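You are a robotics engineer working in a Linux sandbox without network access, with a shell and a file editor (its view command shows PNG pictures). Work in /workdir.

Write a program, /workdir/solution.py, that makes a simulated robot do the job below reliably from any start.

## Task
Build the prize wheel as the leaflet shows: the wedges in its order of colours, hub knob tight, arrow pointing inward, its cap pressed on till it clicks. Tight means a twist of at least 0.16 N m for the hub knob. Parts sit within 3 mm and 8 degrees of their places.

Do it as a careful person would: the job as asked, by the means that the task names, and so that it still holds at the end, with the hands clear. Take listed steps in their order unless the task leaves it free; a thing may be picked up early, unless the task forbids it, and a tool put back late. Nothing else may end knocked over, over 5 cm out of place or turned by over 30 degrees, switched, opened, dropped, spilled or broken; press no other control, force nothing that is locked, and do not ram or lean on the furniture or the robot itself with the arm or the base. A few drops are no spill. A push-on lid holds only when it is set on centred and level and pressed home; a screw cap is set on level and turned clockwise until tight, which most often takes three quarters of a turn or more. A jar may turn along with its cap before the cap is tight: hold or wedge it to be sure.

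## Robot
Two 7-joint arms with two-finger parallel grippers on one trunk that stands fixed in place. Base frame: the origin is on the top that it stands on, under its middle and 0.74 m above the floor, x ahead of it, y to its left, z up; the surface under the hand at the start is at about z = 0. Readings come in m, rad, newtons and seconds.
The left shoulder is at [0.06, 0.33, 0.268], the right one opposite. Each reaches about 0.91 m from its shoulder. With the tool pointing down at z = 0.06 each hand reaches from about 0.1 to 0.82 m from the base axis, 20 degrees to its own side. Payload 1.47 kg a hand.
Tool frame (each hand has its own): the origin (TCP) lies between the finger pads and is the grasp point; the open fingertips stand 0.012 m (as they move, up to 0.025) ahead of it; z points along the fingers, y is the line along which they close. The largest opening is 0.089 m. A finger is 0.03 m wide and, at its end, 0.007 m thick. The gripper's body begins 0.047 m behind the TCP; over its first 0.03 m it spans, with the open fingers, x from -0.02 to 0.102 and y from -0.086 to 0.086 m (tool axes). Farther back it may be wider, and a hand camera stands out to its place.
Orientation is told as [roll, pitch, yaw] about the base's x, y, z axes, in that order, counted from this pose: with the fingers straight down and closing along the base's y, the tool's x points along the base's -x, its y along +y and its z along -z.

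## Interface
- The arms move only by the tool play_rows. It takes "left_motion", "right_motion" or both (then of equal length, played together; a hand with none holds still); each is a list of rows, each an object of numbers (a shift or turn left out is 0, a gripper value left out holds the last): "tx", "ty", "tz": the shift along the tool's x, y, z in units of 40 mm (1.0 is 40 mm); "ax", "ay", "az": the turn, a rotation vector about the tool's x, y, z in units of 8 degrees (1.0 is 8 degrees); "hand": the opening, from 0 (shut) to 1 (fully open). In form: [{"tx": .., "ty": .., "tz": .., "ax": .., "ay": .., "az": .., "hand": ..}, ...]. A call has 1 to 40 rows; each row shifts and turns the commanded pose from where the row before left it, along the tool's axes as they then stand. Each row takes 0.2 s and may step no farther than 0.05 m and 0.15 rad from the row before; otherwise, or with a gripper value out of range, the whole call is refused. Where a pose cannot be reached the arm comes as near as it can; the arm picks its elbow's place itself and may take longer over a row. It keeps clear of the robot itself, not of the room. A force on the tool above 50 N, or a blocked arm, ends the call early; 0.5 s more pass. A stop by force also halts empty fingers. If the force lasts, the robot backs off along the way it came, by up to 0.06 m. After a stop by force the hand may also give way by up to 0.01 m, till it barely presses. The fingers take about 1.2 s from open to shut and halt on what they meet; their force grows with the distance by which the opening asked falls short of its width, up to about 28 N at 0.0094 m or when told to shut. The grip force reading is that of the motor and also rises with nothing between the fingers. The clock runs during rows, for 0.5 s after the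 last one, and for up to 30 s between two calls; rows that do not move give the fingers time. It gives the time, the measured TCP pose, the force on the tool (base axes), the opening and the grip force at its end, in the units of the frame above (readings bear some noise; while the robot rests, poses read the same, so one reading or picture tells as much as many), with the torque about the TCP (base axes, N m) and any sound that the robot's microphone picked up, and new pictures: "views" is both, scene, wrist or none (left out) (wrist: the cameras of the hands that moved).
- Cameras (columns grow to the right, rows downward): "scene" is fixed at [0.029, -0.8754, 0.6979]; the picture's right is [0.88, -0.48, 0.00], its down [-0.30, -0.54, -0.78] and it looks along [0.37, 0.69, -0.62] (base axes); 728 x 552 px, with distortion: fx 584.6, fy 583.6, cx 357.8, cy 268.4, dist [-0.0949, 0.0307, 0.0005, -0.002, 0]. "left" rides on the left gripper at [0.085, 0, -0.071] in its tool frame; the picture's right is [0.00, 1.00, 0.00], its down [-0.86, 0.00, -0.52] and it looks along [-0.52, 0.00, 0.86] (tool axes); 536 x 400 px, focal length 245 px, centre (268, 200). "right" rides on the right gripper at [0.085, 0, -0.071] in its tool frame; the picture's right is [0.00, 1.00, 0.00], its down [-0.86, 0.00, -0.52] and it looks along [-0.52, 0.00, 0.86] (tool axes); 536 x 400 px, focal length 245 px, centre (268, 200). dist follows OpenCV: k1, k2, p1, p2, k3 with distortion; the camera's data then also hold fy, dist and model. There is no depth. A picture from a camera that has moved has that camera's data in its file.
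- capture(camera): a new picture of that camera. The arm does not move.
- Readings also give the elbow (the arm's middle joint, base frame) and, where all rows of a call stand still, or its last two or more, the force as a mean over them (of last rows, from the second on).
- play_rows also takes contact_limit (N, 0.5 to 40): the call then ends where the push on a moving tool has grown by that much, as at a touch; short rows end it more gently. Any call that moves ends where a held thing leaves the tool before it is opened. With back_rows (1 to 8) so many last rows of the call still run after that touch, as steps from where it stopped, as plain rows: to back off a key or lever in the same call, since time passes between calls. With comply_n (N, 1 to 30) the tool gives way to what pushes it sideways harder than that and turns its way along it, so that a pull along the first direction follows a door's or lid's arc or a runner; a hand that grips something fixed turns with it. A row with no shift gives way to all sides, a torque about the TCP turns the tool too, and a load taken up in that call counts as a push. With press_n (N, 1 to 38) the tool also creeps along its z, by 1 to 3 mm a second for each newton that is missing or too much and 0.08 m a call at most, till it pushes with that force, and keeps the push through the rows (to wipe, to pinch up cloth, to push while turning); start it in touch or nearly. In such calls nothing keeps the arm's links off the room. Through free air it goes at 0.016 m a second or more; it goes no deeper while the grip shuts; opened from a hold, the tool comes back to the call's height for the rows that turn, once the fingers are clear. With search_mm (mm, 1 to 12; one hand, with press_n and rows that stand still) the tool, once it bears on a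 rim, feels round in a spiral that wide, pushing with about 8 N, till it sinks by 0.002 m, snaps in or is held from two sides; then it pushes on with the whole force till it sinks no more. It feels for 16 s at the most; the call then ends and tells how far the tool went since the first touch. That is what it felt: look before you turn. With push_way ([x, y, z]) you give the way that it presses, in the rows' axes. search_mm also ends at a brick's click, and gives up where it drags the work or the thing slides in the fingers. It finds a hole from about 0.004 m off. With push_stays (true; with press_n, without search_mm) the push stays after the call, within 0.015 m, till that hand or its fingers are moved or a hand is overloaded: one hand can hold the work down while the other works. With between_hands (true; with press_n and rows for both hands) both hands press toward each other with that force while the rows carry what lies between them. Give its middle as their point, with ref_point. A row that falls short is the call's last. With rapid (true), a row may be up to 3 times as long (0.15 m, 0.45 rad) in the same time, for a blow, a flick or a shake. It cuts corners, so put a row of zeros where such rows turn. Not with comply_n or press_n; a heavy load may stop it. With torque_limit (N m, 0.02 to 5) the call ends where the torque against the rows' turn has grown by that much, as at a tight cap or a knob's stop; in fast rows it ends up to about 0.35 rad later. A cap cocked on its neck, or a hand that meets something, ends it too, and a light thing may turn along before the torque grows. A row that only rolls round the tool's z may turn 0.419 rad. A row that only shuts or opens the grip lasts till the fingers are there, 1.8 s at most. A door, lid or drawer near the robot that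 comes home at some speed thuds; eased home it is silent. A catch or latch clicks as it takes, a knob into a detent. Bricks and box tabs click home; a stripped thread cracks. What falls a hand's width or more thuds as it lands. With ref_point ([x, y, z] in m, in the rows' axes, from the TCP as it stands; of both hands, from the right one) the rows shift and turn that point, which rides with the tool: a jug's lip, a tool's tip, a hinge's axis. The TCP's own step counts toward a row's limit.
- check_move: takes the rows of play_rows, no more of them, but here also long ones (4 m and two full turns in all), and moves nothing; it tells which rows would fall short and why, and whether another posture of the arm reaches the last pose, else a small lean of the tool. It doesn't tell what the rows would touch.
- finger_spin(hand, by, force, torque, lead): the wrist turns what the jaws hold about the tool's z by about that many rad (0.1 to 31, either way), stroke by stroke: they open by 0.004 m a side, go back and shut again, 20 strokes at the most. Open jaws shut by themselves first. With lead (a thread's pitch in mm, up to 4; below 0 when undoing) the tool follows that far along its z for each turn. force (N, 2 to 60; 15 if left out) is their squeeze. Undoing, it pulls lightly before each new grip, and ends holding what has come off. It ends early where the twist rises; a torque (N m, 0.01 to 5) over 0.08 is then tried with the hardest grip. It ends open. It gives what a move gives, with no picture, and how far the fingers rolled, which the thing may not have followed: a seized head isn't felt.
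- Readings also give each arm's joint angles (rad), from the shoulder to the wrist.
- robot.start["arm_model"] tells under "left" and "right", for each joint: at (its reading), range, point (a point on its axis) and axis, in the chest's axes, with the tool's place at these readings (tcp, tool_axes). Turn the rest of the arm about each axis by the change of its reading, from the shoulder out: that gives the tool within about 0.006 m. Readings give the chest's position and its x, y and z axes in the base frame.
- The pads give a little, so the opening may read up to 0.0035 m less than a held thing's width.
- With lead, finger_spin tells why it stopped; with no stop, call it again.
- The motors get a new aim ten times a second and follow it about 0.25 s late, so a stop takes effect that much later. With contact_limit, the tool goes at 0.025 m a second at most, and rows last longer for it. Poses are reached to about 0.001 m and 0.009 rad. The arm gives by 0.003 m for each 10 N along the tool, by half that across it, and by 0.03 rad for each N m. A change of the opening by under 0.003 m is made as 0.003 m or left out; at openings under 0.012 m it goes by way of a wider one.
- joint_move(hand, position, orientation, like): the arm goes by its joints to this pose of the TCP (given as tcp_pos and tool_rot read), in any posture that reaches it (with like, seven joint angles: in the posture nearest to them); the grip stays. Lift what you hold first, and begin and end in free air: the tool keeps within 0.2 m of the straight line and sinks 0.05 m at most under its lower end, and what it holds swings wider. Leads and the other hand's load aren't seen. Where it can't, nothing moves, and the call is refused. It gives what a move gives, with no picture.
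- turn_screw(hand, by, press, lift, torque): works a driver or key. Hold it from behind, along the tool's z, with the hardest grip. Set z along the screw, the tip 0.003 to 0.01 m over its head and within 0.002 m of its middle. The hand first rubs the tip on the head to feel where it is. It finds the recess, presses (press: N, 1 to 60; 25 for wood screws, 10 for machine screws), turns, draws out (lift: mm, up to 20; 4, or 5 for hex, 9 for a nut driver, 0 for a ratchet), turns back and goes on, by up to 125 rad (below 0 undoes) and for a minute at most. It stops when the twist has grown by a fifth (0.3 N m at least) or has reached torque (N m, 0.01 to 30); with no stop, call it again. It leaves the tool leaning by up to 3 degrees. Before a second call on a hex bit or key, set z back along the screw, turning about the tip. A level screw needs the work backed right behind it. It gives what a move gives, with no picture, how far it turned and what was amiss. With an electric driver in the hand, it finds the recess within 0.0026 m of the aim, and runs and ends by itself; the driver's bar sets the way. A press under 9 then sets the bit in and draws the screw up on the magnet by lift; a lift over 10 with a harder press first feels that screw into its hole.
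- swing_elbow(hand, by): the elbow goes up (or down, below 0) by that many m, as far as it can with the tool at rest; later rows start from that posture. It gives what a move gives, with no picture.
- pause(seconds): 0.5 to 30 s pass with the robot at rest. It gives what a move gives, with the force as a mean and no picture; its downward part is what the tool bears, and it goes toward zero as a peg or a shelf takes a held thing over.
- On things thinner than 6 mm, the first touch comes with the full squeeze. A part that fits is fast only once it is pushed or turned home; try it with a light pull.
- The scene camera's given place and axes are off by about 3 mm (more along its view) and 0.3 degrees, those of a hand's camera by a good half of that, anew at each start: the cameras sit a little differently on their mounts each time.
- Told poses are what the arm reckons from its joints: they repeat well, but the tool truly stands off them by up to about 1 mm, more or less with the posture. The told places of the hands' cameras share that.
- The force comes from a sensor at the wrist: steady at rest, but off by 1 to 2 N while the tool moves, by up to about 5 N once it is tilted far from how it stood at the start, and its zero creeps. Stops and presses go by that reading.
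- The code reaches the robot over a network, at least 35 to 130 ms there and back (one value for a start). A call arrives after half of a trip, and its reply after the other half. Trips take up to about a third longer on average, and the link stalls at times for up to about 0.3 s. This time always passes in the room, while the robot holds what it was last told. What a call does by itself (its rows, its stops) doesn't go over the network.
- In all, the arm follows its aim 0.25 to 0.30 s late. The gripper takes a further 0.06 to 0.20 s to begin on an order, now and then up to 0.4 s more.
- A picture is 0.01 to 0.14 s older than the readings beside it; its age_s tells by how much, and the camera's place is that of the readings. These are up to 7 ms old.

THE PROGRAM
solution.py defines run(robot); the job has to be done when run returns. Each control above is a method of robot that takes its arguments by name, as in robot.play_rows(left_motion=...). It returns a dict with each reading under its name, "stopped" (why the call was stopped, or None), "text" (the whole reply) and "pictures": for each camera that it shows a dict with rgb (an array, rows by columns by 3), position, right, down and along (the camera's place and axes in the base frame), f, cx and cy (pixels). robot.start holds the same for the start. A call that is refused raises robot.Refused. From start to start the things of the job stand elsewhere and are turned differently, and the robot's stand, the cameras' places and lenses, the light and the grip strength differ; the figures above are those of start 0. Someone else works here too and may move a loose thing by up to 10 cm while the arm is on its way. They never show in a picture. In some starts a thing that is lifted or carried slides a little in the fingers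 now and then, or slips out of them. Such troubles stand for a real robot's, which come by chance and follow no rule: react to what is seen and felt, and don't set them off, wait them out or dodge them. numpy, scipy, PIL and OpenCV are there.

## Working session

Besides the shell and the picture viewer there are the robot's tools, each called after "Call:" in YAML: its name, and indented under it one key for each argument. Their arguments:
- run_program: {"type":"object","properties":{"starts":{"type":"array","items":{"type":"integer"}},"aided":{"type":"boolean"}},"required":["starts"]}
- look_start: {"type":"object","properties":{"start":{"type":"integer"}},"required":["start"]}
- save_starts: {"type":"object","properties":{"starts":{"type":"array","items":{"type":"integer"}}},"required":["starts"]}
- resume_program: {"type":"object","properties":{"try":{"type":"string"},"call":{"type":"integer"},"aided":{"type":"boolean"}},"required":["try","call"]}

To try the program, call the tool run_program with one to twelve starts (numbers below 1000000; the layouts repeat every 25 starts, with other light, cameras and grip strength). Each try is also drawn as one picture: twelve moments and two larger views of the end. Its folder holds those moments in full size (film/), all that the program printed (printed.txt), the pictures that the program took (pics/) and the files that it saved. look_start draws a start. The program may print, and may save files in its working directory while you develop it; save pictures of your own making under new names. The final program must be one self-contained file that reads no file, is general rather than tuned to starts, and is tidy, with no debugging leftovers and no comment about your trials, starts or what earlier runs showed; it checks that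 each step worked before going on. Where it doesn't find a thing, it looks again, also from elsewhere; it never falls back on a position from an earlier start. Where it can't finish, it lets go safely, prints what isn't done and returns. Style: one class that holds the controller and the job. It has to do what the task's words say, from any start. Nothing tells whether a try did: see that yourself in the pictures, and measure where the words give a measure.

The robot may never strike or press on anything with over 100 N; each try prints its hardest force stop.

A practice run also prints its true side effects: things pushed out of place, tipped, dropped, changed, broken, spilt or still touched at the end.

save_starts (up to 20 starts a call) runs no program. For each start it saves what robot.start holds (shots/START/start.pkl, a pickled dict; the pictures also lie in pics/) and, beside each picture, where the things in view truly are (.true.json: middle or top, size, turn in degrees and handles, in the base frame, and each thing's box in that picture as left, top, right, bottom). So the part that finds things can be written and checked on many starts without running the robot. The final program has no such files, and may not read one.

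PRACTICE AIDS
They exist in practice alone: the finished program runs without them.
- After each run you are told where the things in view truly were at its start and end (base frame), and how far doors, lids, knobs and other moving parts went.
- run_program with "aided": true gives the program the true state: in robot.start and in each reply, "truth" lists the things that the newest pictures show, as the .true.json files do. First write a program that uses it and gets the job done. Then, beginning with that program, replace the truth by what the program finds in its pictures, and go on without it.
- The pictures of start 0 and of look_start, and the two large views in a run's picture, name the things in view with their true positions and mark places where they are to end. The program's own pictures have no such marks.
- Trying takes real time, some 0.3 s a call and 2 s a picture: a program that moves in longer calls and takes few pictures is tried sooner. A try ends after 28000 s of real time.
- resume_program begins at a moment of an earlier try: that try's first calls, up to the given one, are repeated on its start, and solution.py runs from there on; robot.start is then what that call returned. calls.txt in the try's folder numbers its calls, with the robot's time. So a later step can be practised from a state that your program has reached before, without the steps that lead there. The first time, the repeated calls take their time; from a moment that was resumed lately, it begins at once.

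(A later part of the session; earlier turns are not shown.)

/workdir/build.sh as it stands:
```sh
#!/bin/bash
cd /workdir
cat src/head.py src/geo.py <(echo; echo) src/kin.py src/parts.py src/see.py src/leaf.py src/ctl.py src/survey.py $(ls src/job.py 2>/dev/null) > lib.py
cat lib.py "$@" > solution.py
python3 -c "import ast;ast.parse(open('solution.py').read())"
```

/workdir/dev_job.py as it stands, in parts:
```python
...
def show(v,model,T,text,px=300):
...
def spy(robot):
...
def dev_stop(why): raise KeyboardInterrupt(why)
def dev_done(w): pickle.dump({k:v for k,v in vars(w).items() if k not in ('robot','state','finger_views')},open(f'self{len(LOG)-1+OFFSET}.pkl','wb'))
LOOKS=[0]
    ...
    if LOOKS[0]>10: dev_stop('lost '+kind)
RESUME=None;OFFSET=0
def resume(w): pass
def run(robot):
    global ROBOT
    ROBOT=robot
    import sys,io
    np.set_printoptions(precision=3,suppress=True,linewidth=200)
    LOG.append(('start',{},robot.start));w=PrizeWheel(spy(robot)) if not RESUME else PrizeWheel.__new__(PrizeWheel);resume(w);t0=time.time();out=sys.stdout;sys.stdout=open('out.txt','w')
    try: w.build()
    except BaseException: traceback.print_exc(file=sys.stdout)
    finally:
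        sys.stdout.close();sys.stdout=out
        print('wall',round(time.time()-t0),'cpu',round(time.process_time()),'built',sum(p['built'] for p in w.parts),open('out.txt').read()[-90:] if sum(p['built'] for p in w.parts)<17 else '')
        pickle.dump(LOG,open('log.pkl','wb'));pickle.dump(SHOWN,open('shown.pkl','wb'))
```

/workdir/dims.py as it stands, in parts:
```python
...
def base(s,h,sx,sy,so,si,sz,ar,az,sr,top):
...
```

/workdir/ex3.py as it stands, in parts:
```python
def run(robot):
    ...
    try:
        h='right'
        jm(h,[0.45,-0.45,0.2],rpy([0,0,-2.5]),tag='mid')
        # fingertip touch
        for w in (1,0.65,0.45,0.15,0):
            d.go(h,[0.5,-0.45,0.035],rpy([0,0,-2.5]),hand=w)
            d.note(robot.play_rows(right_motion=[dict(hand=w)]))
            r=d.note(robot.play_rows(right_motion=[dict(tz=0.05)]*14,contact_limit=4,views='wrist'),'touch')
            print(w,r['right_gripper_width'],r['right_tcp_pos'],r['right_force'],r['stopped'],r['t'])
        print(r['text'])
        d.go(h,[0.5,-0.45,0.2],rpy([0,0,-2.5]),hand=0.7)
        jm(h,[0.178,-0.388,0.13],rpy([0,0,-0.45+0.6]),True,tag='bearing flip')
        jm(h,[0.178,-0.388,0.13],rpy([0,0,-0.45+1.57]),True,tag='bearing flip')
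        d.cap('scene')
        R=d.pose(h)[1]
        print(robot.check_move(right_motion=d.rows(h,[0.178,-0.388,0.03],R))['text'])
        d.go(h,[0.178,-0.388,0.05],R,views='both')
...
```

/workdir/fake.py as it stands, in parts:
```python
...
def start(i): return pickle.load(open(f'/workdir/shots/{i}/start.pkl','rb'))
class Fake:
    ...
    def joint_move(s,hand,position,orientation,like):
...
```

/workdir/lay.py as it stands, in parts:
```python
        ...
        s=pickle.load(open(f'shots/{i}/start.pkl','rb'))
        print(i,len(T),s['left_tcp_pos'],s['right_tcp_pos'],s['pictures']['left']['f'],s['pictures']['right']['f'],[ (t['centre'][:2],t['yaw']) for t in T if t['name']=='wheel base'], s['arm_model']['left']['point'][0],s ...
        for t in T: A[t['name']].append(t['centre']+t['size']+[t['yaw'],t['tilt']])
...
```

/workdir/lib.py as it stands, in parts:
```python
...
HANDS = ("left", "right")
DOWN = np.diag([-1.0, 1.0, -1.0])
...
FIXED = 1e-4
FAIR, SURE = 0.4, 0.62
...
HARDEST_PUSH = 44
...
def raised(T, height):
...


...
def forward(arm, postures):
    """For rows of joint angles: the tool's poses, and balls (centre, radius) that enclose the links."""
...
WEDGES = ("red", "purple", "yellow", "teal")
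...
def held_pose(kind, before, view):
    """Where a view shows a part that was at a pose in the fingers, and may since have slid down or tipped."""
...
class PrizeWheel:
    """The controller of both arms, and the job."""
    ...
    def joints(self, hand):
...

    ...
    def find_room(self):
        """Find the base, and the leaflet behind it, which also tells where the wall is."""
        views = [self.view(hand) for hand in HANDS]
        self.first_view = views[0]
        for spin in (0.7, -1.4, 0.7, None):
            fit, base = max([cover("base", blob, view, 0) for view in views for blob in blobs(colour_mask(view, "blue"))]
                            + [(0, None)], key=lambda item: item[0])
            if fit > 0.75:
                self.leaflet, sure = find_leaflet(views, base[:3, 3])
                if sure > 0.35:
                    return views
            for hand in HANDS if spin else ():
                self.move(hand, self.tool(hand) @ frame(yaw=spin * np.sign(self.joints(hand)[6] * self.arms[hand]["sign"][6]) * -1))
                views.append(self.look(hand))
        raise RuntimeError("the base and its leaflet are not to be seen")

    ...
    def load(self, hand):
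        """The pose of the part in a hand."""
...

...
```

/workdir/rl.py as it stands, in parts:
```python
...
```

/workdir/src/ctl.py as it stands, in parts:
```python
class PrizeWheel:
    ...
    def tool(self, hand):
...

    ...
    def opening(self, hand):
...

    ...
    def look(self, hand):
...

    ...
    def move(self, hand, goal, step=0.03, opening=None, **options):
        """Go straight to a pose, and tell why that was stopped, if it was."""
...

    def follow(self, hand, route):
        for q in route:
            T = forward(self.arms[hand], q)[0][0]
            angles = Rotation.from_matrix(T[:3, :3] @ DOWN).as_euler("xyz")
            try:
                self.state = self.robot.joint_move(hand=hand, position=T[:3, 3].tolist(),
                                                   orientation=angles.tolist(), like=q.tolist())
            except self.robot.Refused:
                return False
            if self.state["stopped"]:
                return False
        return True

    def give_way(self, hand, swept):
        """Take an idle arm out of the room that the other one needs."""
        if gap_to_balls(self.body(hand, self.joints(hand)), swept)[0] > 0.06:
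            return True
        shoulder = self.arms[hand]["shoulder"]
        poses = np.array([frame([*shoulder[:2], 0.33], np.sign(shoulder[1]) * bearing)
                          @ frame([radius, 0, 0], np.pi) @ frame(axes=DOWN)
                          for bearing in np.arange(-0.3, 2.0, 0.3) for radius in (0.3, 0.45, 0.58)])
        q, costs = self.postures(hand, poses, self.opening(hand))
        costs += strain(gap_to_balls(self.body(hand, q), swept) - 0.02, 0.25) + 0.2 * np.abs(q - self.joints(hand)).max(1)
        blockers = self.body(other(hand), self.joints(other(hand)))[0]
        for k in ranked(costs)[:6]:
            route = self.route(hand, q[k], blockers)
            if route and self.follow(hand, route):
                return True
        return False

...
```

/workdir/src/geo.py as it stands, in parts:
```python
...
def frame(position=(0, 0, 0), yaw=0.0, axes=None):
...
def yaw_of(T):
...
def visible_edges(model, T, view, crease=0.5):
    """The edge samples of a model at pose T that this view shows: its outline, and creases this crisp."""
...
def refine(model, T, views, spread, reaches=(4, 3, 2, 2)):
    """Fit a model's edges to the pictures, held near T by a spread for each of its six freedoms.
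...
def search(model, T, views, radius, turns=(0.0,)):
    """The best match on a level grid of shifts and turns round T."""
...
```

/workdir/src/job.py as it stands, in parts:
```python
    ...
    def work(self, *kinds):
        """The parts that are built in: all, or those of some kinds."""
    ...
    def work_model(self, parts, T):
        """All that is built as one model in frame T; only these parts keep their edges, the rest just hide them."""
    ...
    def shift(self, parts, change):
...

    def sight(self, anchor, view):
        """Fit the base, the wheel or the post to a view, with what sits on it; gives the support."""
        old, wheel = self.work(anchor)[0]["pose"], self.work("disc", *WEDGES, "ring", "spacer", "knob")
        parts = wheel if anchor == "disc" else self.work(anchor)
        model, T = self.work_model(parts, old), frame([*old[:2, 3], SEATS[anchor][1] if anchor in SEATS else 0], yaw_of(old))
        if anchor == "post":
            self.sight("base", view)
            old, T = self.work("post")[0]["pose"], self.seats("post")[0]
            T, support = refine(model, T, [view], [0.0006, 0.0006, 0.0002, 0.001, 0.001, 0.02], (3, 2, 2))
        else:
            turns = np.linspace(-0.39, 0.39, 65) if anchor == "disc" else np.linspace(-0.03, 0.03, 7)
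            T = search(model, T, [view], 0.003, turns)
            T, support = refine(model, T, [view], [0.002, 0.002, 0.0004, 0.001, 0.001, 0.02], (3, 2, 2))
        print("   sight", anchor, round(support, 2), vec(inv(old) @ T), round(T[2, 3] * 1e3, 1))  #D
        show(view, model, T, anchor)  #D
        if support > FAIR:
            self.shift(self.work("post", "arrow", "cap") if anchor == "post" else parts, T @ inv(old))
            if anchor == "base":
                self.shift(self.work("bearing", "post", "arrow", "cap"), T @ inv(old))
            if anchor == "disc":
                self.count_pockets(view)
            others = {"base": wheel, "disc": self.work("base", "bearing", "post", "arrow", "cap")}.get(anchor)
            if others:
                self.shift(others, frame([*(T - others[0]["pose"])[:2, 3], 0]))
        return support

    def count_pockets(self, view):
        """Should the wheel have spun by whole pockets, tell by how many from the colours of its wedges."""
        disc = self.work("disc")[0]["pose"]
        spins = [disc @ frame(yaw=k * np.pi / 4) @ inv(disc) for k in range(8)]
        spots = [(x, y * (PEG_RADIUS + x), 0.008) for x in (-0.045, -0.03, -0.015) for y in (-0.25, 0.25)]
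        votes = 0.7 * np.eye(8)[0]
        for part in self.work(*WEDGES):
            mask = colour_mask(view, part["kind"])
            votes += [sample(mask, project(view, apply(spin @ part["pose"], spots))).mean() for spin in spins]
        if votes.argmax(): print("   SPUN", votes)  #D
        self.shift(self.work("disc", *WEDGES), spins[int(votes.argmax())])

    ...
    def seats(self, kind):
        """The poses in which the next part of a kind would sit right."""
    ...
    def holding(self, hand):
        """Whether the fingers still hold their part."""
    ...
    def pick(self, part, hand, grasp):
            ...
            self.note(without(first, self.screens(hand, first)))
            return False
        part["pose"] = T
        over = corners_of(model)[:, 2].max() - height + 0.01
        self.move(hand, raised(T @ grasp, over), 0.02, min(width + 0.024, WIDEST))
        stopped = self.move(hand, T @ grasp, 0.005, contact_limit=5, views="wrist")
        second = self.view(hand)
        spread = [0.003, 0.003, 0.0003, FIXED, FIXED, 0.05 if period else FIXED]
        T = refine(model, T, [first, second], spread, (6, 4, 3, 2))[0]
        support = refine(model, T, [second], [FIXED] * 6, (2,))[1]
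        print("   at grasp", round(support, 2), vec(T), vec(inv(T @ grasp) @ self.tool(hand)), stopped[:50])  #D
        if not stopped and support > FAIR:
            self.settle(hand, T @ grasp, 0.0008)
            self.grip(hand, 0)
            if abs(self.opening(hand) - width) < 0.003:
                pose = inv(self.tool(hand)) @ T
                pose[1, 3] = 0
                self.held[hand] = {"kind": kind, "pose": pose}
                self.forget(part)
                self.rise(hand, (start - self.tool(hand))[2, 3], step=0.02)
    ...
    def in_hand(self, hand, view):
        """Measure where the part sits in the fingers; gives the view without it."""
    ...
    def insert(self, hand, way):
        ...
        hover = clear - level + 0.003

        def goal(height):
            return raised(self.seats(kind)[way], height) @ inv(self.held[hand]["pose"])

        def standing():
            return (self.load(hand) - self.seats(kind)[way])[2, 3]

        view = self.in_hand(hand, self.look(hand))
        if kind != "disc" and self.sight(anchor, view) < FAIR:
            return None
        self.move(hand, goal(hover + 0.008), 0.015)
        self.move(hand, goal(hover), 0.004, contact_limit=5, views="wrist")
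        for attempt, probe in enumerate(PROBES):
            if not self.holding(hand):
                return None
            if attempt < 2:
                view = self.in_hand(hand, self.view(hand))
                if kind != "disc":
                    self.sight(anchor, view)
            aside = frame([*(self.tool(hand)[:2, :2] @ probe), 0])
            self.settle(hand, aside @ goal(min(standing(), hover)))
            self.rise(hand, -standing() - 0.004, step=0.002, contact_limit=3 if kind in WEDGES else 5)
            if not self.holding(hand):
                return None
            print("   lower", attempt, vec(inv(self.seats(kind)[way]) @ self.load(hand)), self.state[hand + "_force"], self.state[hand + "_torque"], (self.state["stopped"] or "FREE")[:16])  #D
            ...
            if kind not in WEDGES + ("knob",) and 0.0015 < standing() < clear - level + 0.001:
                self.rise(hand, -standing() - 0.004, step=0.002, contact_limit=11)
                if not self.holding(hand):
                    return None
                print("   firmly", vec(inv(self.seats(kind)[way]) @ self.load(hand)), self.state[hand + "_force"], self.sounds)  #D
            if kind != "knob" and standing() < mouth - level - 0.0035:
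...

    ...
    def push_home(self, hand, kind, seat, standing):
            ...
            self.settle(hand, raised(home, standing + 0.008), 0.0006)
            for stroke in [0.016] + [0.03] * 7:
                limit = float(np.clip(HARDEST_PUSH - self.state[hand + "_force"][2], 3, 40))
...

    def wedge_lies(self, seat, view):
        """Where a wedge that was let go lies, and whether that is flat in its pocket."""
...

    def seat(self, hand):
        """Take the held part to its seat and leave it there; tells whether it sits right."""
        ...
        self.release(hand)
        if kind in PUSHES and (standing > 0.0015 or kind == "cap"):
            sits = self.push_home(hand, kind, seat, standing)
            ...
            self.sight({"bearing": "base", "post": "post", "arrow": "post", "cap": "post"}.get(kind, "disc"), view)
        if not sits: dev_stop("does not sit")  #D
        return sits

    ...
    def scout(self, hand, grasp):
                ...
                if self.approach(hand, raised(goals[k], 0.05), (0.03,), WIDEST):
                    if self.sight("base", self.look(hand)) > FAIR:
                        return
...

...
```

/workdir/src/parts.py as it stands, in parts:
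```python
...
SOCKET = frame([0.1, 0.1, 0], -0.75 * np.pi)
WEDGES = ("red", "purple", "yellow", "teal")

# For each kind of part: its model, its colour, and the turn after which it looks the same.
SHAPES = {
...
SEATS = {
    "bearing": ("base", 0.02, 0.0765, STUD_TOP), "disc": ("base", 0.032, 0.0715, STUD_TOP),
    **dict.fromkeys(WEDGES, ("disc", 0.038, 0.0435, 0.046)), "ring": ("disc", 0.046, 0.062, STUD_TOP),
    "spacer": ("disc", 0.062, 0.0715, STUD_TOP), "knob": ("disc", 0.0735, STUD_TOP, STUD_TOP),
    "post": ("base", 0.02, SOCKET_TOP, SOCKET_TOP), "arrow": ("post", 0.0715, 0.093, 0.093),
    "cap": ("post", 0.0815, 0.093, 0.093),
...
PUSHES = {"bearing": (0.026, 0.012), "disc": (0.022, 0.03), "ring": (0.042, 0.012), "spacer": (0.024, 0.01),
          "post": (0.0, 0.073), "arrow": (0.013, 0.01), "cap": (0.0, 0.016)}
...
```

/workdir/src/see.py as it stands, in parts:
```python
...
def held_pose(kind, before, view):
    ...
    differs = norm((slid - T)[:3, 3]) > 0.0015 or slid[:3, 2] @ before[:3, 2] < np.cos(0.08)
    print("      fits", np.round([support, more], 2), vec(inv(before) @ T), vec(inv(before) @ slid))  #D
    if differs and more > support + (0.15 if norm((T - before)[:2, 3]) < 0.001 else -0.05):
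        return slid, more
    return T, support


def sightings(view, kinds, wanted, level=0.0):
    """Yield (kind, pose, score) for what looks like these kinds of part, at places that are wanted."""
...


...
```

```bash
cd /workdir && rm tmp/picks2.pkl; df -h . | tail -1; cat > t16.py <<'E'
import lib,sys,time,pickle,io,contextlib
from lib import *
np.set_printoptions(precision=2,suppress=True,linewidth=200)
def vec(T): return (np.r_[T[:3,3],Rotation.from_matrix(T[:3,:3]).as_rotvec()]*1e3).round(1)
lib.vec=vec
rng=np.random.default_rng(0);n=0
def hp(*a):
    f=io.StringIO()
    with contextlib.redirect_stdout(f): r=held_pose(*a)
    return (*r,f.getvalue().split(']')[0].split('[')[1])
for run,i,kind,P,v in pickle.load(open('tmp/held.pkl','rb')):
    if kind in WEDGES:
        n+=1
        if n%8: continue
    B=v['tool']@P;t=time.process_time();T,s,a=hp(kind,B,v);t=time.process_time()-t
    d=lambda A,B:np.r_[(A-B)[:3,3]@v['tool'][:3,:3],Rotation.from_matrix(A[:3,:3]@B[:3,:3].T).as_rotvec()@v['tool'][:3,:3]][[0,1,2,4]]*1e3
    o=[]
    for dz in (.002,.005):
        T2,s2,b=hp(kind,raised(B,dz),v);o+=['|',b,d(T2,T).round(1)]
    print(run[-2:],i,kind[:5],a,d(T,B).round(1),*o)
E
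python t16.py | sed 's/  */ /g'
```

```text
/dev/vda        252G  6.1G   76G   8% /
27 18 beari 0.84 0.53 [ 0.8 -0.3 -0.4 -0.7] | 0.29 0.53 [-0.7 0.3 0.4 0.2] | 0.48 0.53 [-0.7 0.3 0.4 0.2]
27 20 beari 0.53 0.52 [ 0.3 0.1 -0.1 -0.3] | 0.82 0.52 [ 1.9 -0.3 -2.3 0.1] | 0.42 0.52 [-0.2 -0. 0.1 0. ]
27 41 disc 0.84 0.84 [ 0.4 -0.1 -0.2 -1.5] | 0.78 0.84 [ 0.1 0.1 -0.3 -1.9] | 0.31 0.84 [-0. 0. -0. -0.2]
27 43 disc 0.84 0.83 [ 0.4 -0.1 -0.2 -1.5] | 0.78 0.83 [ 0.1 0.1 -0.4 -1.9] | 0.3 0.83 [-0. 0. -0. -0.3]
27 115 teal 0.86 0.87 [-0.1 0.1 0.1 0.2] | 0.71 0.87 [ 0.2 -0.1 0.5 32.3] | 0.71 0.87 [ 0.2 -0.1 0.5 32.3]
27 186 teal 0.79 0.8 [0. 0.2 0.1 0.1] | 0.74 0.8 [ 0. 0. -2.1 -0.1] | 0.71 0.8 [ 0.2 -0.1 -5. -0.3]
27 199 ring 0.95 0.91 [-0.1 -0.1 0.2 -0. ] | 0.49 0.91 [-0. 0. 0. 0.1] | 0.22 0.91 [-0. 0. 0. 0.1]
27 201 ring 0.91 0.87 [-0. -0.1 0.1 0.2] | 0.62 0.87 [-0. 0. 0.1 0. ] | 0.19 0.87 [-0. 0. 0.1 0. ]
27 216 space 0.82 0.81 [-0. 0.1 -0.1 -0.4] | 0.54 0.81 [ 0.1 -0. -0.2 0.1] | 0.56 0.81 [ 0.1 -0. -0.2 0.1]
27 218 space 0.78 0.81 [-0. 0.1 -0.1 -0.5] | 0.73 0.81 [ 0.2 -0. -0.2 -0. ] | 0.35 0.81 [ 0.2 -0. -0.2 -0. ]
27 232 knob 0.65 0.63 [-0.5 0. -0. -0. ] | 0.44 0.63 [ 0.4 0. -0.5 0.1] | 0.37 0.63 [ 0.4 0. -0.5 0.1]
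27 234 knob 0.71 0.71 [-0.4 -0. -0. -0. ] | 0.48 0.71 [ 0.4 0. -0.3 -0. ] | 0.34 0.71 [ 0.4 0. -0.3 -0. ]
27 254 post 0.84 0.86 [0.3 0.3 0. 0.2] | 0.75 0.86 [-0.2 -0. 0.2 0.2] | 0.58 0.86 [-0.2 -0. 0.2 0.2]
27 256 post 0.83 0.92 [0.3 0.3 0. 0.2] | 0.81 0.89 [-0.3 -0.1 0.4 0.1] | 0.9 0.92 [-1.2 -0.2 -5. 0. ]
27 262 post 0.85 0.89 [ 0.3 0.2 0. -0. ] | 0.78 0.86 [-0.3 -0.1 0.4 0.4] | 0.87 0.86 [-1.3 -0.1 -5. 0.2]
27 291 arrow 0.59 0.61 [0.4 0.2 0.1 0. ] | 0.57 0.61 [ 0.5 0. -2.1 -0.2] | 0.48 0.61 [-0.3 -0. 0.4 -0.3]
27 293 arrow 0.6 0.57 [ 0.5 0.2 0. -0.1] | 0.52 0.57 [-0.5 -0.1 0.5 -0.2] | 0.44 0.57 [-0.5 -0.1 0.5 -0.2]
27 310 cap 0.61 0.44 [ 0.1 0. -0. -0. ] | 0.86 0.44 [ 1. -0. -2.1 -0.2] | 0. 0.44 [-0.3 -0. -1.2 -0. ]
27 312 cap 0.76 0.64 [ 0.2 0.1 -0. -0. ] | 0.61 0.64 [ 0.1 -0.1 -0.2 0. ] | 0. 0.64 [ 0.1 -0.1 -0.2 0. ]
27 318 cap 0.62 0.61 [ 0.2 0.1 -0. -0. ] | 0.68 0.61 [ 1.3 -0.1 -2. -0.1] | 0.96 0.61 [ 3.4 -0.3 -5.1 -0.1]
29 16 beari 0.76 0.72 [ 0.7 -0.1 -0.2 -0.7] | 0.78 0.72 [ 1.4 -0.1 -1.9 0.3] | 0.25 0.72 [-0.5 -0. 0.4 0. ]
29 18 beari 0.78 0.78 [ 0.7 -0. -0.2 -0.9] | 0.83 0.78 [ 1.4 -0.1 -1.9 0.5] | 0.26 0.78 [-0.4 -0.1 0.4 0. ]
29 44 disc 0.73 0.74 [-0. 0.2 -0.3 -0.8] | 0.76 0.74 [ 0.3 -0. -0.5 -1.7] | 0.29 0.74 [ 0. -0. -0.1 -0.6]
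29 46 disc 0.71 0.72 [-0. 0.1 -0.3 -0.6] | 0.76 0.72 [ 0.3 0. -0.6 -2.1] | 0.3 0.72 [ 0. -0. -0. -0.5]
29 114 teal 0.89 0.9 [-0.2 0.2 -0.1 0.4] | 0.79 0.9 [ 0.2 0.5 -1.9 -0.3] | 0.74 0.9 [ 0.2 -0. 0.1 20. ]
29 201 teal 0.95 0.96 [ 0.1 0. -0.1 -0. ] | 0.86 0.96 [ 0.1 -0. -2. 0. ] | 0.84 0.96 [ 0.3 -0.1 -4.9 -0.2]
29 220 ring 0.9 0.91 [-0.6 0. -0.2 -0.7] | 0.57 0.91 [ 0.3 0. -0.4 1.1] | 0.48 0.91 [ 0.3 0. -0.4 1.1]
29 222 ring 0.83 0.83 [-0.6 0. -0.2 -0.9] | 0.58 0.83 [ 0.3 0. -0.4 1.1] | 0.54 0.83 [ 0.3 0. -0.4 1.1]
29 235 space 0.86 0.86 [ 0.6 0. -0. -0.3] | 0.59 0.86 [-0.3 -0. 0.4 -0.3] | 0.18 0.86 [-0.3 -0. 0.4 -0.3]
29 237 space 0.86 0.86 [ 0.6 -0. -0.1 -0.4] | 0.62 0.86 [-0.3 0. 0.4 -0.2] | 0.14 0.86 [-0.3 0. 0.4 -0.2]
29 266 knob 0.72 0.7 [-0.4 0. 0.1 -0.4] | 0.56 0.7 [ 0.2 -0. -0.3 -0.1] | 0.13 0.7 [ 0.2 -0. -0.3 -0.1]
29 279 knob 0.6 0.65 [-0.3 0.1 -0.1 -0.1] | 0.6 0.65 [ 0.3 -0. -0.4 -0. ] | 0.11 0.65 [ 0.3 -0. -0.4 -0. ]
29 281 knob 0.62 0.6 [-0. -0. -0.1 -0.1] | 0.65 0.6 [ 1.3 -0. -1.8 -0.1] | 0.43 0.6 [ 0.3 0.1 -0.5 -0. ]
29 290 knob 0.79 0.79 [-0.3 0.1 -0.1 -0.3] | 0.77 0.79 [ 1.2 0.1 -1.6 -0. ] | 0.17 0.79 [ 0.3 0. -0.4 -0. ]
30 45 disc 0.78 0.78 [-0.1 0.1 -0. -1.7] | 0.78 0.78 [ 0.1 -0. -0.4 -2.3] | 0.28 0.78 [ 0. -0. -0. 0.]
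30 47 disc 0.8 0.79 [-0.1 0.1 -0. -1.8] | 0.78 0.79 [ 0.1 -0.1 -0.4 -2.1] | 0.29 0.79 [ 0. -0. -0. 0.]
30 129 teal 0.85 0.9 [-0.2 0. 0.1 0.1] | 0.74 0.9 [ 0.1 -0.1 0.4 24.2] | 0.69 0.9 [ 0.1 -0.1 0.4 24.2]
32 24 beari 0.96 0.92 [-0.3 -0.1 -0. 0.2] | 0.76 0.92 [ 0.3 0. -0.3 -0.1] | 0.29 0.92 [ 0.3 0. -0.3 -0.1]
32 26 beari 0.88 0.97 [-0.4 -0.1 0. 0.4] | 0.79 0.97 [ 0.4 0.1 -0.4 -0. ] | 0.28 0.97 [ 0.4 0.1 -0.4 -0. ]
32 60 disc 0.8 0.79 [ 0.1 -0.2 -0. -1.3] | 0.74 0.79 [ 0.4 0.1 -0.5 -0.8] | 0.3 0.79 [-0. 0. -0. -0.]
32 62 disc 0.77 0.76 [ 0.1 -0.2 -0. -1.4] | 0.74 0.76 [ 0.4 0. -0.6 -0.3] | 0.31 0.76 [-0. 0. 0. 0.]
32 69 disc 0.47 0.48 [-0.6 0. 0.6 -1.8] | 0.46 0.48 [ 0.1 -0.1 0.6 1. ] | 0.24 0.48 [ 0.1 -0.1 0.6 0.8]
32 84 red 0.94 0.95 [-0.3 0.1 0.2 -0.2] | 0.87 0.95 [-0. -0. -2.2 0.1] | 0.85 0.95 [ 0.1 -0. -5.2 0.1]
32 154 red 0.83 0.95 [-0.1 0. 0.2 0.1] | 0.72 0.95 [ 0.2 -0.1 0.7 38.1] | 0.74 0.95 [ 0.2 -0.1 0.7 38.1]
32 221 ring 0.77 0.78 [-0.3 0. 0. 0. ] | 0.43 0.78 [ 0.1 0. -0.1 0.2] | 0.26 0.78 [ 0.1 0. -0.1 0.2]
32 223 ring 0.79 0.8 [-0.2 0. 0. -0.2] | 0.47 0.8 [ 0.1 0. -0.1 0.2] | 0.35 0.8 [ 0.1 0. -0.1 0.2]
32 234 space 0.84 0.84 [ 0.1 -0.1 0. -0.1] | 0.5 0.84 [-0.1 0. 0.1 -0.1] | 0.41 0.84 [-0.1 0. 0.1 -0.1]
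32 236 space 0.86 0.85 [ 0.1 -0. -0. -0.4] | 0.42 0.85 [-0. 0. 0. -0.1] | 0.4 0.85 [-0. 0. 0. -0.1]
32 247 knob 0.67 0.66 [ 0. 0.1 -0. -0.1] | 0.48 0.66 [-0. -0.1 0. 0. ] | 0.38 0.66 [-0. -0.1 0. 0. ]
32 249 knob 0.73 0.71 [ 0. 0.1 0. -0.1] | 0.61 0.71 [-0. -0.1 0. 0. ] | 0.2 0.71 [-0. -0.1 0. 0. ]
32 269 post 0.88 0.92 [0.2 0.2 0. 0.2] | 0.67 0.92 [-0.4 -0. 0.8 -0.2] | 0.69 0.92 [-0.4 -0. 0.8 -0.2]
32 271 post 0.9 0.91 [0.3 0.1 0. 0.5] | 0.81 0.91 [-0.3 -0. 0.8 -0.4] | 0.71 0.91 [-0.3 -0. 0.8 -0.4]
32 277 post 0.88 0.92 [ 0.3 -0. 0. 0.4] | 0.79 0.92 [-0.4 -0. 0.8 -0.3] | 0.71 0.92 [-0.4 -0. 0.8 -0.3]
32 301 arrow 0.8 0.74 [ 0.5 0.2 0. -0.1] | 0.89 0.74 [ 1.6 0.3 -1.8 0.6] | 0.54 0.74 [-0.4 -0.1 0.5 -0.4]
32 303 arrow 0.76 0.75 [ 0.4 -0.1 0.1 0.4] | 0.74 0.75 [-0.4 0. 0.5 -0.4] | 0.4 0.75 [-0.4 0. 0.5 -0.4]
32 319 cap 0.72 0.66 [ 0.8 -0.2 0. -0.1] | 0.97 0.66 [ 1.3 0.2 -1.9 -0.1] | 0.2 0.66 [-0.7 0.1 1.2 0. ]
32 321 cap 0.72 0.66 [ 0.8 -0.2 0. -0.1] | 0.15 0.66 [-0.5 0.1 1. 0. ] | 0.52 0.66 [-4. 0.2 -4.5 0.1]
32 328 cap 0.91 0.94 [ 0.5 -0.2 -0. -0.1] | 0.58 0.94 [-0. 0. -0.2 -0. ] | 0.52 0.94 [-0.4 0. 0.2 -0. ]
```

```bash
cd /workdir && cat > t17.py <<'E'
import lib,sys,time,pickle,io,contextlib,re
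from lib import *
np.set_printoptions(precision=2,suppress=True,linewidth=200)
def vec(T): return (np.r_[T[:3,3],Rotation.from_matrix(T[:3,:3]).as_rotvec()]*1e3).round(1)
lib.vec=vec
for run,i,kind,P,v in pickle.load(open('tmp/held.pkl','rb')):
    B=v['tool']@P;f=io.StringIO()
    with contextlib.redirect_stdout(f): held_pose(kind,B,v)
    a=[np.array(x.split(),float) for x in re.findall(r'\[(.*?)\]',f.getvalue())]
    if norm(a[1][:3]-a[2][:3])>1 or norm(a[2][3:5])>40: print(run,i,kind,*a)
E
python t17.py | sed 's/  */ /g'
```

```text
018_start27 256 post [0.83 0.92] [-0.3 -0.3 -0. -0.2 0.1 -2.9] [-0.1 0.5 5.6 -0.2 0.1 -6.5]
018_start27 310 cap [0.61 0.44] [ 0. 0.1 0. -0. -0. -2.5] [ 0. 0. 1.2 -0. -0.1 -3.4]
018_start29 203 teal [0.84 0.85] [-0. 0. 0. 0.3 0. 3.6] [-0.7 -0. 0.1 8.9 42.9 0.1]
018_start32 156 red [0.79 0.83] [-0.2 0.1 -0.1 -0.1 0.1 3.8] [-0.3 -0. -0.7 10.2 41. -7.1]
018_start32 319 cap [0.72 0.66] [-0.8 -0.2 -0. -0. -0.1 8.5] [-0.1 -0.1 -1.2 -0. -0. 12.3]
018_start32 321 cap [0.72 0.66] [-0.8 -0.2 -0. -0.1 -0.1 10.6] [-0.3 -0.1 -1. -0. -0. 16.4]
```

```bash
cd /workdir && tail -22 runs/018_start30/out.txt | cut -c1-330; cat lg.py; python lg.py 018_start30 190:215 | cut -c1-260 | tail -14
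```

```text
t=337.4 c198 teal left 2.51 direct lean 0.2 yaw 0.39
   seen 0.93 [-0.3  0.2  0.2 -0.   0.   1.6]
   at grasp 0.94 [424.1 266.8   0.1  -0.   -0.   10.7] [-1.  -0.3 -0.3 -3.4 -1.   6.9] 
REFUSED joint_move left [0.373 0.224 0.125] [ 1.27 -0.19 -1.01  2.45 -0.02  1.07  0.65] it found no way there; nothing moved
REFUSED joint_move left [0.371 0.219 0.141] [ 1.24 -0.22 -0.98  2.42  0.    1.13  0.65] it found no way there; nothing moved
Traceback (most recent call last):
  File "solution.py", line 1622, in run
    try: w.build()
         ~~~~~~~^^
  File "solution.py", line 1578, in build
    self.fit(kind)
    ~~~~~~~~^^^^^^
  File "solution.py", line 1556, in fit
    elif self.seat(hand):
         ~~~~~~~~~^^^^^^
  File "solution.py", line 1520, in seat
    dev_stop("not inserted")  #D
    ~~~~~~~~^^^^^^^^^^^^^^^^
  File "solution.py", line 1608, in dev_stop
    def dev_stop(why): raise KeyboardInterrupt(why)
                       ^^^^^^^^^^^^^^^^^^^^^^^^^^^^
KeyboardInterrupt: not inserted
import sys,pickle,glob,numpy as np
np.set_printoptions(precision=2,suppress=True,linewidth=220)
run=glob.glob('/workdir/runs/'+sys.argv[1]+'*')[0];L=pickle.load(open(run+'/log.pkl','rb'))
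a,b=[int(x) if x else None for x in sys.argv[2].split(':')]
for i in list(range(len(L)))[a:b]:
    n,k,r=L[i];k=dict(k);h=k.get('hand') or ('left' if 'left_motion' in k else 'right')
    rows=k.pop(h+'_motion',None);d=''
    if rows:
        s=np.sum([[x.get(c,0) for c in('tx','ty','tz','ax','ay','az')] for x in rows],0)*[40,40,40,8,8,8]
        d=f"{len(rows)}r {s.round(1)} "+str([round(x['hand']*88.8,1) for x in rows if 'hand' in x] or '')
    for x in('hand','position','orientation','like'): k.pop(x,0)
    if r is None: print(i,n,'REFUSED');continue
    ex=[l for l in r['text'].split('\n') if 'heard' in l]
    print(i,f"t{r['t']}",n[:5],h[0],d,k or '',(np.array(r[h+'_tcp_pos'])*1e3).round(1),'F',r[h+'_force'],'T',r[h+'_torque'],'w',round(r[h+'_gripper_width']*1e3,1),(r['stopped'] or '')[:int(sys.argv[3]) if len(sys.argv)>3 else 130],*ex)
196 t334.2 play_ r 1r [0 0 0 0 0 0] [24.0]  [347.6 145.1  74.5] F [-0.3, 0.5, 0.5] T [-0.1, -0.06, 0.01] w 23.8 
197 t337.4 play_ r 9r [-13.1   0.  -64.2  -0.    0.    0. ] [88.8] {'views': 'wrist'} [348.  144.8 140. ] F [-0.3, 0.3, 0.2] T [-0.06, -0.04, 0.0] w 88.8 
198 t343.0 joint r   [ 346.8 -241.9  329.9] F [-0.4, 0.4, 0.1] T [-0.09, -0.05, -0.01] w 88.8 
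199 t346.2 joint l   [391.5 358.8 213. ] F [0.2, 0.5, 0.2] T [-0.06, 0.01, 0.0] w 88.8 
200 t348.4 joint l   [422.4 268.2 133.3] F [0.0, 0.1, 0.4] T [-0.02, -0.01, -0.01] w 88.8 
201 t349.1 play_ l 1r [0 0 0 0 0 0]  {'views': 'wrist'} [422.4 268.1 133.2] F [0.1, 0.1, 0.3] T [-0.01, 0.0, -0.01] w 88.8 
202 t350.7 play_ l 4r [-14.2  -0.3  70.1   0.1  -0.1  -0.1] [36.0]  [422.1 267.2  61.7] F [0.1, 0.2, 0.6] T [-0.04, -0.01, 0.0] w 35.6 
203 t353.1 play_ l 5r [-4.4  0.8 22.7 -0.3  0.2 -0.1]  {'contact_limit': 5, 'views': 'wrist'} [423.2 266.9  38.6] F [0.1, 0.2, 0.4] T [-0.02, 0.01, 0.0] w 35.6 
204 t354.7 play_ l 1r [ 1.   0.3  0.3  0.2  0.1 -0.4]   [421.8 268.9  38.6] F [0.0, 0.1, 0.3] T [-0.01, -0.01, 0.0] w 35.6 
205 t355.5 play_ l 1r [-1.  -1.1 -0.1  0.1  0.1  0.1]   [422.3 267.9  38.5] F [0.1, 0.1, 0.3] T [-0.02, 0.0, 0.01] w 35.6 
206 t356.9 play_ l 1r [0 0 0 0 0 0] [0.0]  [423.1 267.4  38.3] F [-0.1, 0.2, 0.2] T [-0.03, -0.02, 0.0] w 11.9 
207 t358.5 play_ l 5r [ 18.8   0.2 -93.    0.   -0.   -0. ]   [422.3 267.8 134.2] F [0.2, 0.1, 0.2] T [-0.02, 0.0, 0.0] w 11.9 
208 joint_move REFUSED
209 joint_move REFUSED
```

```bash
cd /workdir && cat > t18.py <<'E'
from rl import *
np.set_printoptions(precision=3,suppress=True,linewidth=200)
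run=glob.glob('runs/018_start30')[0];L=pickle.load(open(run+'/log.pkl','rb'))
class R: start=L[0][2]
w=PrizeWheel(R);w.state=L[207][2];print(w.joints('left'),w.joints('right'),w.arms['left']['limits'].T)
for i in (208,209):
    q=np.array(L[i][1]['like']);Q=np.linspace(w.joints('left'),q,9);print(q);print(forward(w.arms['left'],Q)[0][:,:3,3].T)
    print(forward(w.arms['left'],Q)[0][:,2,2])
import re
for f in sorted(glob.glob('runs/01[5-8]*/out.txt')):
    for l in open(f):
        if 'REFUSED' in l: print(f,l,end='')
E
python t18.py
```

```text
[ 1.89   0.363 -1.749  2.354  0.34   1.082  2.662] [ 0.295 -0.614  0.003  2.297  0.003  1.457 -0.003] [[-3.054 -2.025 -3.054 -0.052 -3.054 -1.658 -3.054]
 [ 3.054  2.059  3.054  3.159  3.054  3.107  3.054]]
[ 1.267 -0.194 -1.013  2.446 -0.015  1.069  0.654]
[[0.422 0.41  0.399 0.389 0.382 0.376 0.373 0.372 0.373]
 [0.268 0.266 0.262 0.257 0.25  0.243 0.236 0.229 0.224]
 [0.134 0.118 0.106 0.1   0.097 0.099 0.104 0.113 0.125]]
[-0.98  -0.968 -0.957 -0.947 -0.94  -0.938 -0.939 -0.944 -0.953]
[ 1.241 -0.218 -0.981  2.416  0.002  1.13   0.654]
[[0.422 0.41  0.398 0.388 0.38  0.374 0.371 0.37  0.371]
 [0.268 0.264 0.259 0.252 0.244 0.236 0.229 0.223 0.219]
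 [0.134 0.118 0.108 0.103 0.102 0.106 0.114 0.126 0.141]]
[-0.98  -0.967 -0.954 -0.943 -0.934 -0.93  -0.93  -0.936 -0.945]
runs/018_start30/out.txt REFUSED joint_move left [0.373 0.224 0.125] [ 1.27 -0.19 -1.01  2.45 -0.02  1.07  0.65] it found no way there; nothing moved
runs/018_start30/out.txt REFUSED joint_move left [0.371 0.219 0.141] [ 1.24 -0.22 -0.98  2.42  0.    1.13  0.65] it found no way there; nothing moved
```

```bash
cd /workdir && python - <<'E'
p='src/see.py';s=open(p).read()
old=s[s.index('    print("      fits"'):s.index('def sightings')]
new='''    print("      fits", np.round([support, more], 2), vec(inv(before) @ T), vec(inv(before) @ slid))  #D
    # A slide down looks much like a shift toward the camera, and is the likelier of the two.
    handicap = -0.3 if norm((T - before)[:2, 3]) > 0.0011 else 0.15 if (slid - before)[2, 3] > 0.002 else 0.0
    return (slid, more) if differs and more > support + handicap else (T, support)


'''
s=s.replace(old,new);open(p,'w').write(s)

p='src/ctl.py';s=open(p).read()
old=s[s.index('    def follow'):s.index('    def give_way')]
new='''    def follow(self, hand, route, halvings=2):
        """Go from posture to posture, in halves where a whole step is refused; tells whether that worked."""
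        for q in route:
            T = forward(self.arms[hand], q)[0][0]
            angles = Rotation.from_matrix(T[:3, :3] @ DOWN).as_euler("xyz")
            try:
                self.state = self.robot.joint_move(hand=hand, position=T[:3, 3].tolist(),
                                                   orientation=angles.tolist(), like=q.tolist())
            except self.robot.Refused:
                if not (halvings and self.follow(hand, [(self.joints(hand) + q) / 2, q], halvings - 1)):
                    return False
            if self.state["stopped"]:
                return False
        return True

'''
s=s.replace(old,new);open(p,'w').write(s)

p='src/job.py';s=open(p).read()
old=s[s.index('    def sight(self'):s.index('    def count_pockets')]
new='''    def sight(self, anchor, view):
        """Fit the base or the wheel to a view, with what sits on it; tells whether it was seen."""
        wheel = self.work("disc", *WEDGES, "ring", "spacer", "knob")
        stand = self.work("base", "bearing", "post", "arrow", "cap")
        parts, others = (wheel, stand) if anchor == "disc" else (stand, wheel)
        old = parts[0]["pose"]
        model = self.work_model(parts if anchor == "disc" else parts[:1], old)
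        T = frame([*old[:2, 3], SEATS["disc"][1] * (anchor == "disc")], yaw_of(old))
        T = search(model, T, [view], 0.003, np.linspace(-0.39, 0.39, 65) if anchor == "disc" else np.linspace(-0.03, 0.03, 7))
        T, support = refine(model, T, [view], [0.002, 0.002, 0.0004, 0.001, 0.001, 0.02], (3, 2, 2))
        print("   sight", anchor, round(support, 2), vec(inv(old) @ T), round(T[2, 3] * 1e3, 1))  #D
        show(view, model, T, anchor)  #D
        if support > FAIR:
            self.shift(parts, T @ inv(old))
            if others:
                self.shift(others, frame([*(T - others[0]["pose"])[:2, 3], 0]))
            if anchor == "disc":
                self.count_pockets(view)
        return support > FAIR

    def sight_socket(self, view):
        """Fit the socket and the post in it to a view, which is more exact there than the whole base."""
        old = self.seats("post")[0]
        model = [(edges[norm(edges[:, :2], axis=1) < 0.02], corners)
                 for edges, corners in self.work_model(self.work("base", "post"), old)]
        T, support = refine(model, search(model, old, [view], 0.002), [view], [0.001, 0.001, 0.0004, FIXED, FIXED, 0.01], (2, 2))
        print("   socket", round(support, 2), vec(inv(old) @ T), len(visible_edges(model, T, view)))  #D
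        show(view, model, T, "socket")  #D
        if support > FAIR:
            self.shift(self.work(), frame([*(T - old)[:2, 3], 0]))

'''
s=s.replace(old,new)

old=s[s.index('        T = refine(model, T, [first, second], spread'):s.index('        support = refine(model, T, [second]')]
s=s.replace(old,'''        T = refine(model, search(model, T, [first, second], 0.006), [first, second], spread, (3, 2, 2))[0]
''')
s=s.replace("if not stopped and support > FAIR:","if not stopped and support > 0.25:")

old=s[s.index('        view = self.in_hand(hand, self.look(hand))\n        if kind != "disc" and'):s.index('        self.move(hand, goal(hover + 0.008)')]
s=s.replace(old,'''        # The arrow hides the post unless the hand stands aside.
        self.move(hand, self.tool(hand) @ frame([0, 0.022 * (kind == "arrow"), 0]), views="wrist")
        view = self.in_hand(hand, self.view(hand))
        if kind != "disc" and not self.sight("disc" if anchor == "disc" else "base", view):
            return None
        if kind in POINTER:
            self.sight_socket(view)
''')
s=s.replace('''                if kind != "disc":
                    self.sight(anchor, view)
''','''                if kind not in POINTER + ("disc",):
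                    self.sight(anchor, view)
''')
s=s.replace('''step=0.002, contact_limit=11)
                if not self.holding(hand):
                    return None
''','''step=0.002, contact_limit=11, views="wrist")
                if not self.holding(hand):
                    return None
                self.in_hand(hand, self.view(hand))
''')
old=s[s.index('            for stroke in [0.016]'):s.index('    def wedge_lies')]
s=s.replace(old,'''            standing += 0.008
            for _ in range(25):
                before, limit = standing, float(np.clip(HARDEST_PUSH - self.state[hand + "_force"][2], 3, 40))
                stopped = self.move(hand, raised(home, standing - (0.012 if standing > 0.008 else 0.005)), 0.004, contact_limit=limit)
                standing = (self.tool(hand) - home)[2, 3]
                print("   push", ((self.tool(hand) - home)[:3, 3] * 1e3).round(1), round(home[2, 2], 2), self.state[hand + "_force"], self.opening(hand), stopped[30:60], self.sounds)  #D
                if standing < -0.003:
                    return False
                if "snap" in self.sounds if kind == "cap" else before - 0.0007 < standing < 0.0015:
                    return True
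                if "force" in stopped:
                    break
            if standing < 0.003 and kind != "cap":
                return True
        return False

''')
old=s[s.index('    def wedge_lies'):s.index('    def seat(self')]
s=s.replace(old,'')
s=s.replace('''        if kind in PUSHES and (standing > 0.0015 or kind == "cap"):''','''        if "snap" not in self.sounds if kind == "cap" else kind in PUSHES and standing > 0.0015:''')
old=s[s.index('        if kind in WEDGES:\n            self.wedge_lies'):s.index('        if not sits: dev_stop')]
s=s.replace(old,'''        self.sight("disc" if "disc" in (kind, SEATS[kind][0]) else "base", view)
''')
s=s.replace('''if self.sight("base", self.look(hand)) > FAIR:''','''if self.sight("base", self.look(hand)):''')
open(p,'w').write(s)
p='src/parts.py';s=open(p).read()
s=s.replace('''WEDGES = ("red", "purple", "yellow", "teal")
''','''WEDGES = ("red", "purple", "yellow", "teal")
POINTER = ("post", "arrow", "cap")
''');open(p,'w').write(s)
E
cat > dev_res.py <<'E'
def resume(w):
    import glob
    best=None
    for f in glob.glob('/workdir/runs/'+RESUME+'_start*/log.pkl'):
        d=f[:-8]
        for s in glob.glob(d+'/self*.pkl'):
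            n=int(s.split('self')[-1][:-4]);k=pickle.load(open(s,'rb'))
            if k.get('t')==ROBOT.start['t']: best=(n,k)
    global OFFSET
    OFFSET,k=best;vars(w).update(k);w.robot=spy(ROBOT);w.state=ROBOT.start;w.finger_views={h:[0]*4 for h in HANDS}
E
ls runs/018_start27 runs/018_start32 | tr '\n' ' '
```

```text
runs/018_start27: calls.txt film film.png log.pkl out.txt pics printed.txt self104.pkl self122.pkl self141.pkl self157.pkl self174.pkl self190.pkl self208.pkl self222.pkl self245.pkl self282.pkl self300.pkl self31.pkl self47.pkl self66.pkl self86.pkl shown.pkl solution.py  runs/018_start32: calls.txt film film.png log.pkl out.txt pics printed.txt self108.pkl self123.pkl self144.pkl self163.pkl self178.pkl self195.pkl self211.pkl self226.pkl self239.pkl self258.pkl self292.pkl self310.pkl self38.pkl self76.pkl self89.pkl shown.pkl solution.py 
```

```bash
cd /workdir && python - <<'E'
import glob,pickle
for d in glob.glob('runs/018_*'):
    L=pickle.load(open(d+'/log.pkl','rb'))
    for s in glob.glob(d+'/self*.pkl'):
        n=int(s.split('self')[-1][:-4]);k=pickle.load(open(s,'rb'));r=L[n][2];k['stamp']=(r['t'],r['left_tcp_pos'],r['right_tcp_pos']);k.pop('first_view',0) if 0 else 0;pickle.dump(k,open(s,'wb'))
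s=open('dev_job.py').read()
s=s.replace("""def dev_done(w): pickle.dump({k:v for k,v in vars(w).items() if k not in ('robot','state','finger_views')},open(f'self{len(LOG)-1+OFFSET}.pkl','wb'))""",
"""def stamp(r): return (r['t'],r['left_tcp_pos'],r['right_tcp_pos'])
def dev_done(w):
    w.stamp=stamp(w.state);k={k:v for k,v in vars(w).items() if k not in ('robot','state','finger_views')}
    k['first_view']={a:b for a,b in w.first_view.items() if a in('dist','focal','centre','hidden','pose','tool')};pickle.dump(k,open(f'self{len(LOG)-1+OFFSET}.pkl','wb'))""")
s=s.replace("""RESUME=None;OFFSET=0
def resume(w): pass
""","""OFFSET=0
def resume(w):
    import glob
    global OFFSET
    a=stamp(ROBOT.start);best=(1e9,)
    for s in sorted(glob.glob('/workdir/runs/*/self*.pkl'))[::-1]:
        if int(s.split('/')[-2][:3])<18: continue
        k=pickle.load(open(s,'rb'));b=k['stamp'];d=abs(a[0]-b[0])*.0005+norm(np.r_[a[1],a[2]]-np.r_[b[1],b[2]])
        if d<best[0]: best=(d,s,k)
    print('resumed',best[:2]);OFFSET=int(best[1].split('self')[-1][:-4]);vars(w).update(best[2]);w.robot=spy(ROBOT);w.state=ROBOT.start;w.finger_views={h:[0]*4 for h in HANDS}
    for k,v in dict(DEFAULTS).items(): vars(w).setdefault(k,v)
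DEFAULTS={}
""")
s=s.replace("w=PrizeWheel(spy(robot)) if not RESUME else PrizeWheel.__new__(PrizeWheel);resume(w);","fresh=robot.start['t']<1;w=PrizeWheel(spy(robot)) if fresh else PrizeWheel.__new__(PrizeWheel);fresh or resume(w);")
open('dev_job.py','w').write(s)
E
rm dev_res.py; ./build.sh dev_job.py; python -c "import solution"; du -sh runs/018_start27/self245.pkl
```

```text
9.9M	runs/018_start27/self245.pkl
```

Call:
resume_program:
  try: "018_start27"
  call: 245

```text
start 27: the program ran to its end; ended at 717 s after 71 calls; force stops 0; side effects: none; picture: runs/019_start27/film.png
truly, at the start (base frame, m): wheel base middle [0.418, -0.027, 0.042], turned -96.0 degrees; thrust bearing middle [0.184, -0.386, 0.006], turned -11.0 degrees; wheel disc middle [0.41, -0.314, 0.015], turned -87.0 degrees; teal wedge middle [0.352, 0.258, 0.013], turned -112.0 degrees; purple wedge middle [0.562, 0.26, 0.013], turned 96.0 degrees; red wedge middle [0.239, 0.216, 0.013], turned -87.0 degrees; teal wedge middle [0.587, 0.423, 0.013], turned -52.0 degrees; yellow wedge middle [0.192, -0.082, 0.013], turned -175.0 degrees; red wedge middle [0.327, 0.474, 0.013], turned 178.0 degrees; keeper ring middle [0.147, -0.483, 0.006], turned -155.0 degrees; brass spacer middle [0.427, -0.5, 0.005], turned -30.0 degrees; pointer post middle [0.514, 0.139, 0.037], turned -93.0 degrees; pointer arrow middle [0.244, -0.56, 0.005], turned 130.0 degrees; hub knob middle [0.2, -0.21, 0.014], turned 82.0 degrees; pointer cap middle [0.696, -0.394, 0.008], turned -54.0 degrees; leaflet middle [0.683, -0.02, 0.133], turned -90.0 degrees
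truly, at the end (base frame, m): wheel base middle [0.418, -0.028, 0.042], turned -96.0 degrees; wheel disc middle [0.418, -0.028, 0.047], turned -53.0 degrees; teal wedge middle [0.41, -0.087, 0.051], turned -98.0 degrees; yellow wedge middle [0.455, -0.076, 0.051], turned -54.0 degrees; purple wedge middle [0.357, -0.019, 0.051], turned 173.0 degrees; red wedge middle [0.37, -0.065, 0.051], turned -143.0 degrees; teal wedge middle [0.427, 0.032, 0.051], turned 82.0 degrees; yellow wedge middle [0.381, 0.021, 0.051], turned 127.0 degrees; purple wedge middle [0.479, -0.036, 0.051], turned -8.0 degrees; red wedge middle [0.467, 0.009, 0.051], turned 37.0 degrees; keeper ring middle [0.419, -0.028, 0.052], turned -95.0 degrees; brass spacer middle [0.419, -0.028, 0.067], turned 75.0 degrees; pointer post middle [0.507, -0.138, 0.057], turned -141.0 degrees; pointer arrow middle [0.495, -0.122, 0.077], turned -52.0 degrees; hub knob middle [0.418, -0.028, 0.087], turned 147.0 degrees; pointer cap middle [0.507, -0.138, 0.091], turned -51.0 degrees
resumed (np.float64(0.0005000000000000004), '/workdir/runs/018_start27/self245.pkl')
wall 413 cpu 6 built 17
```

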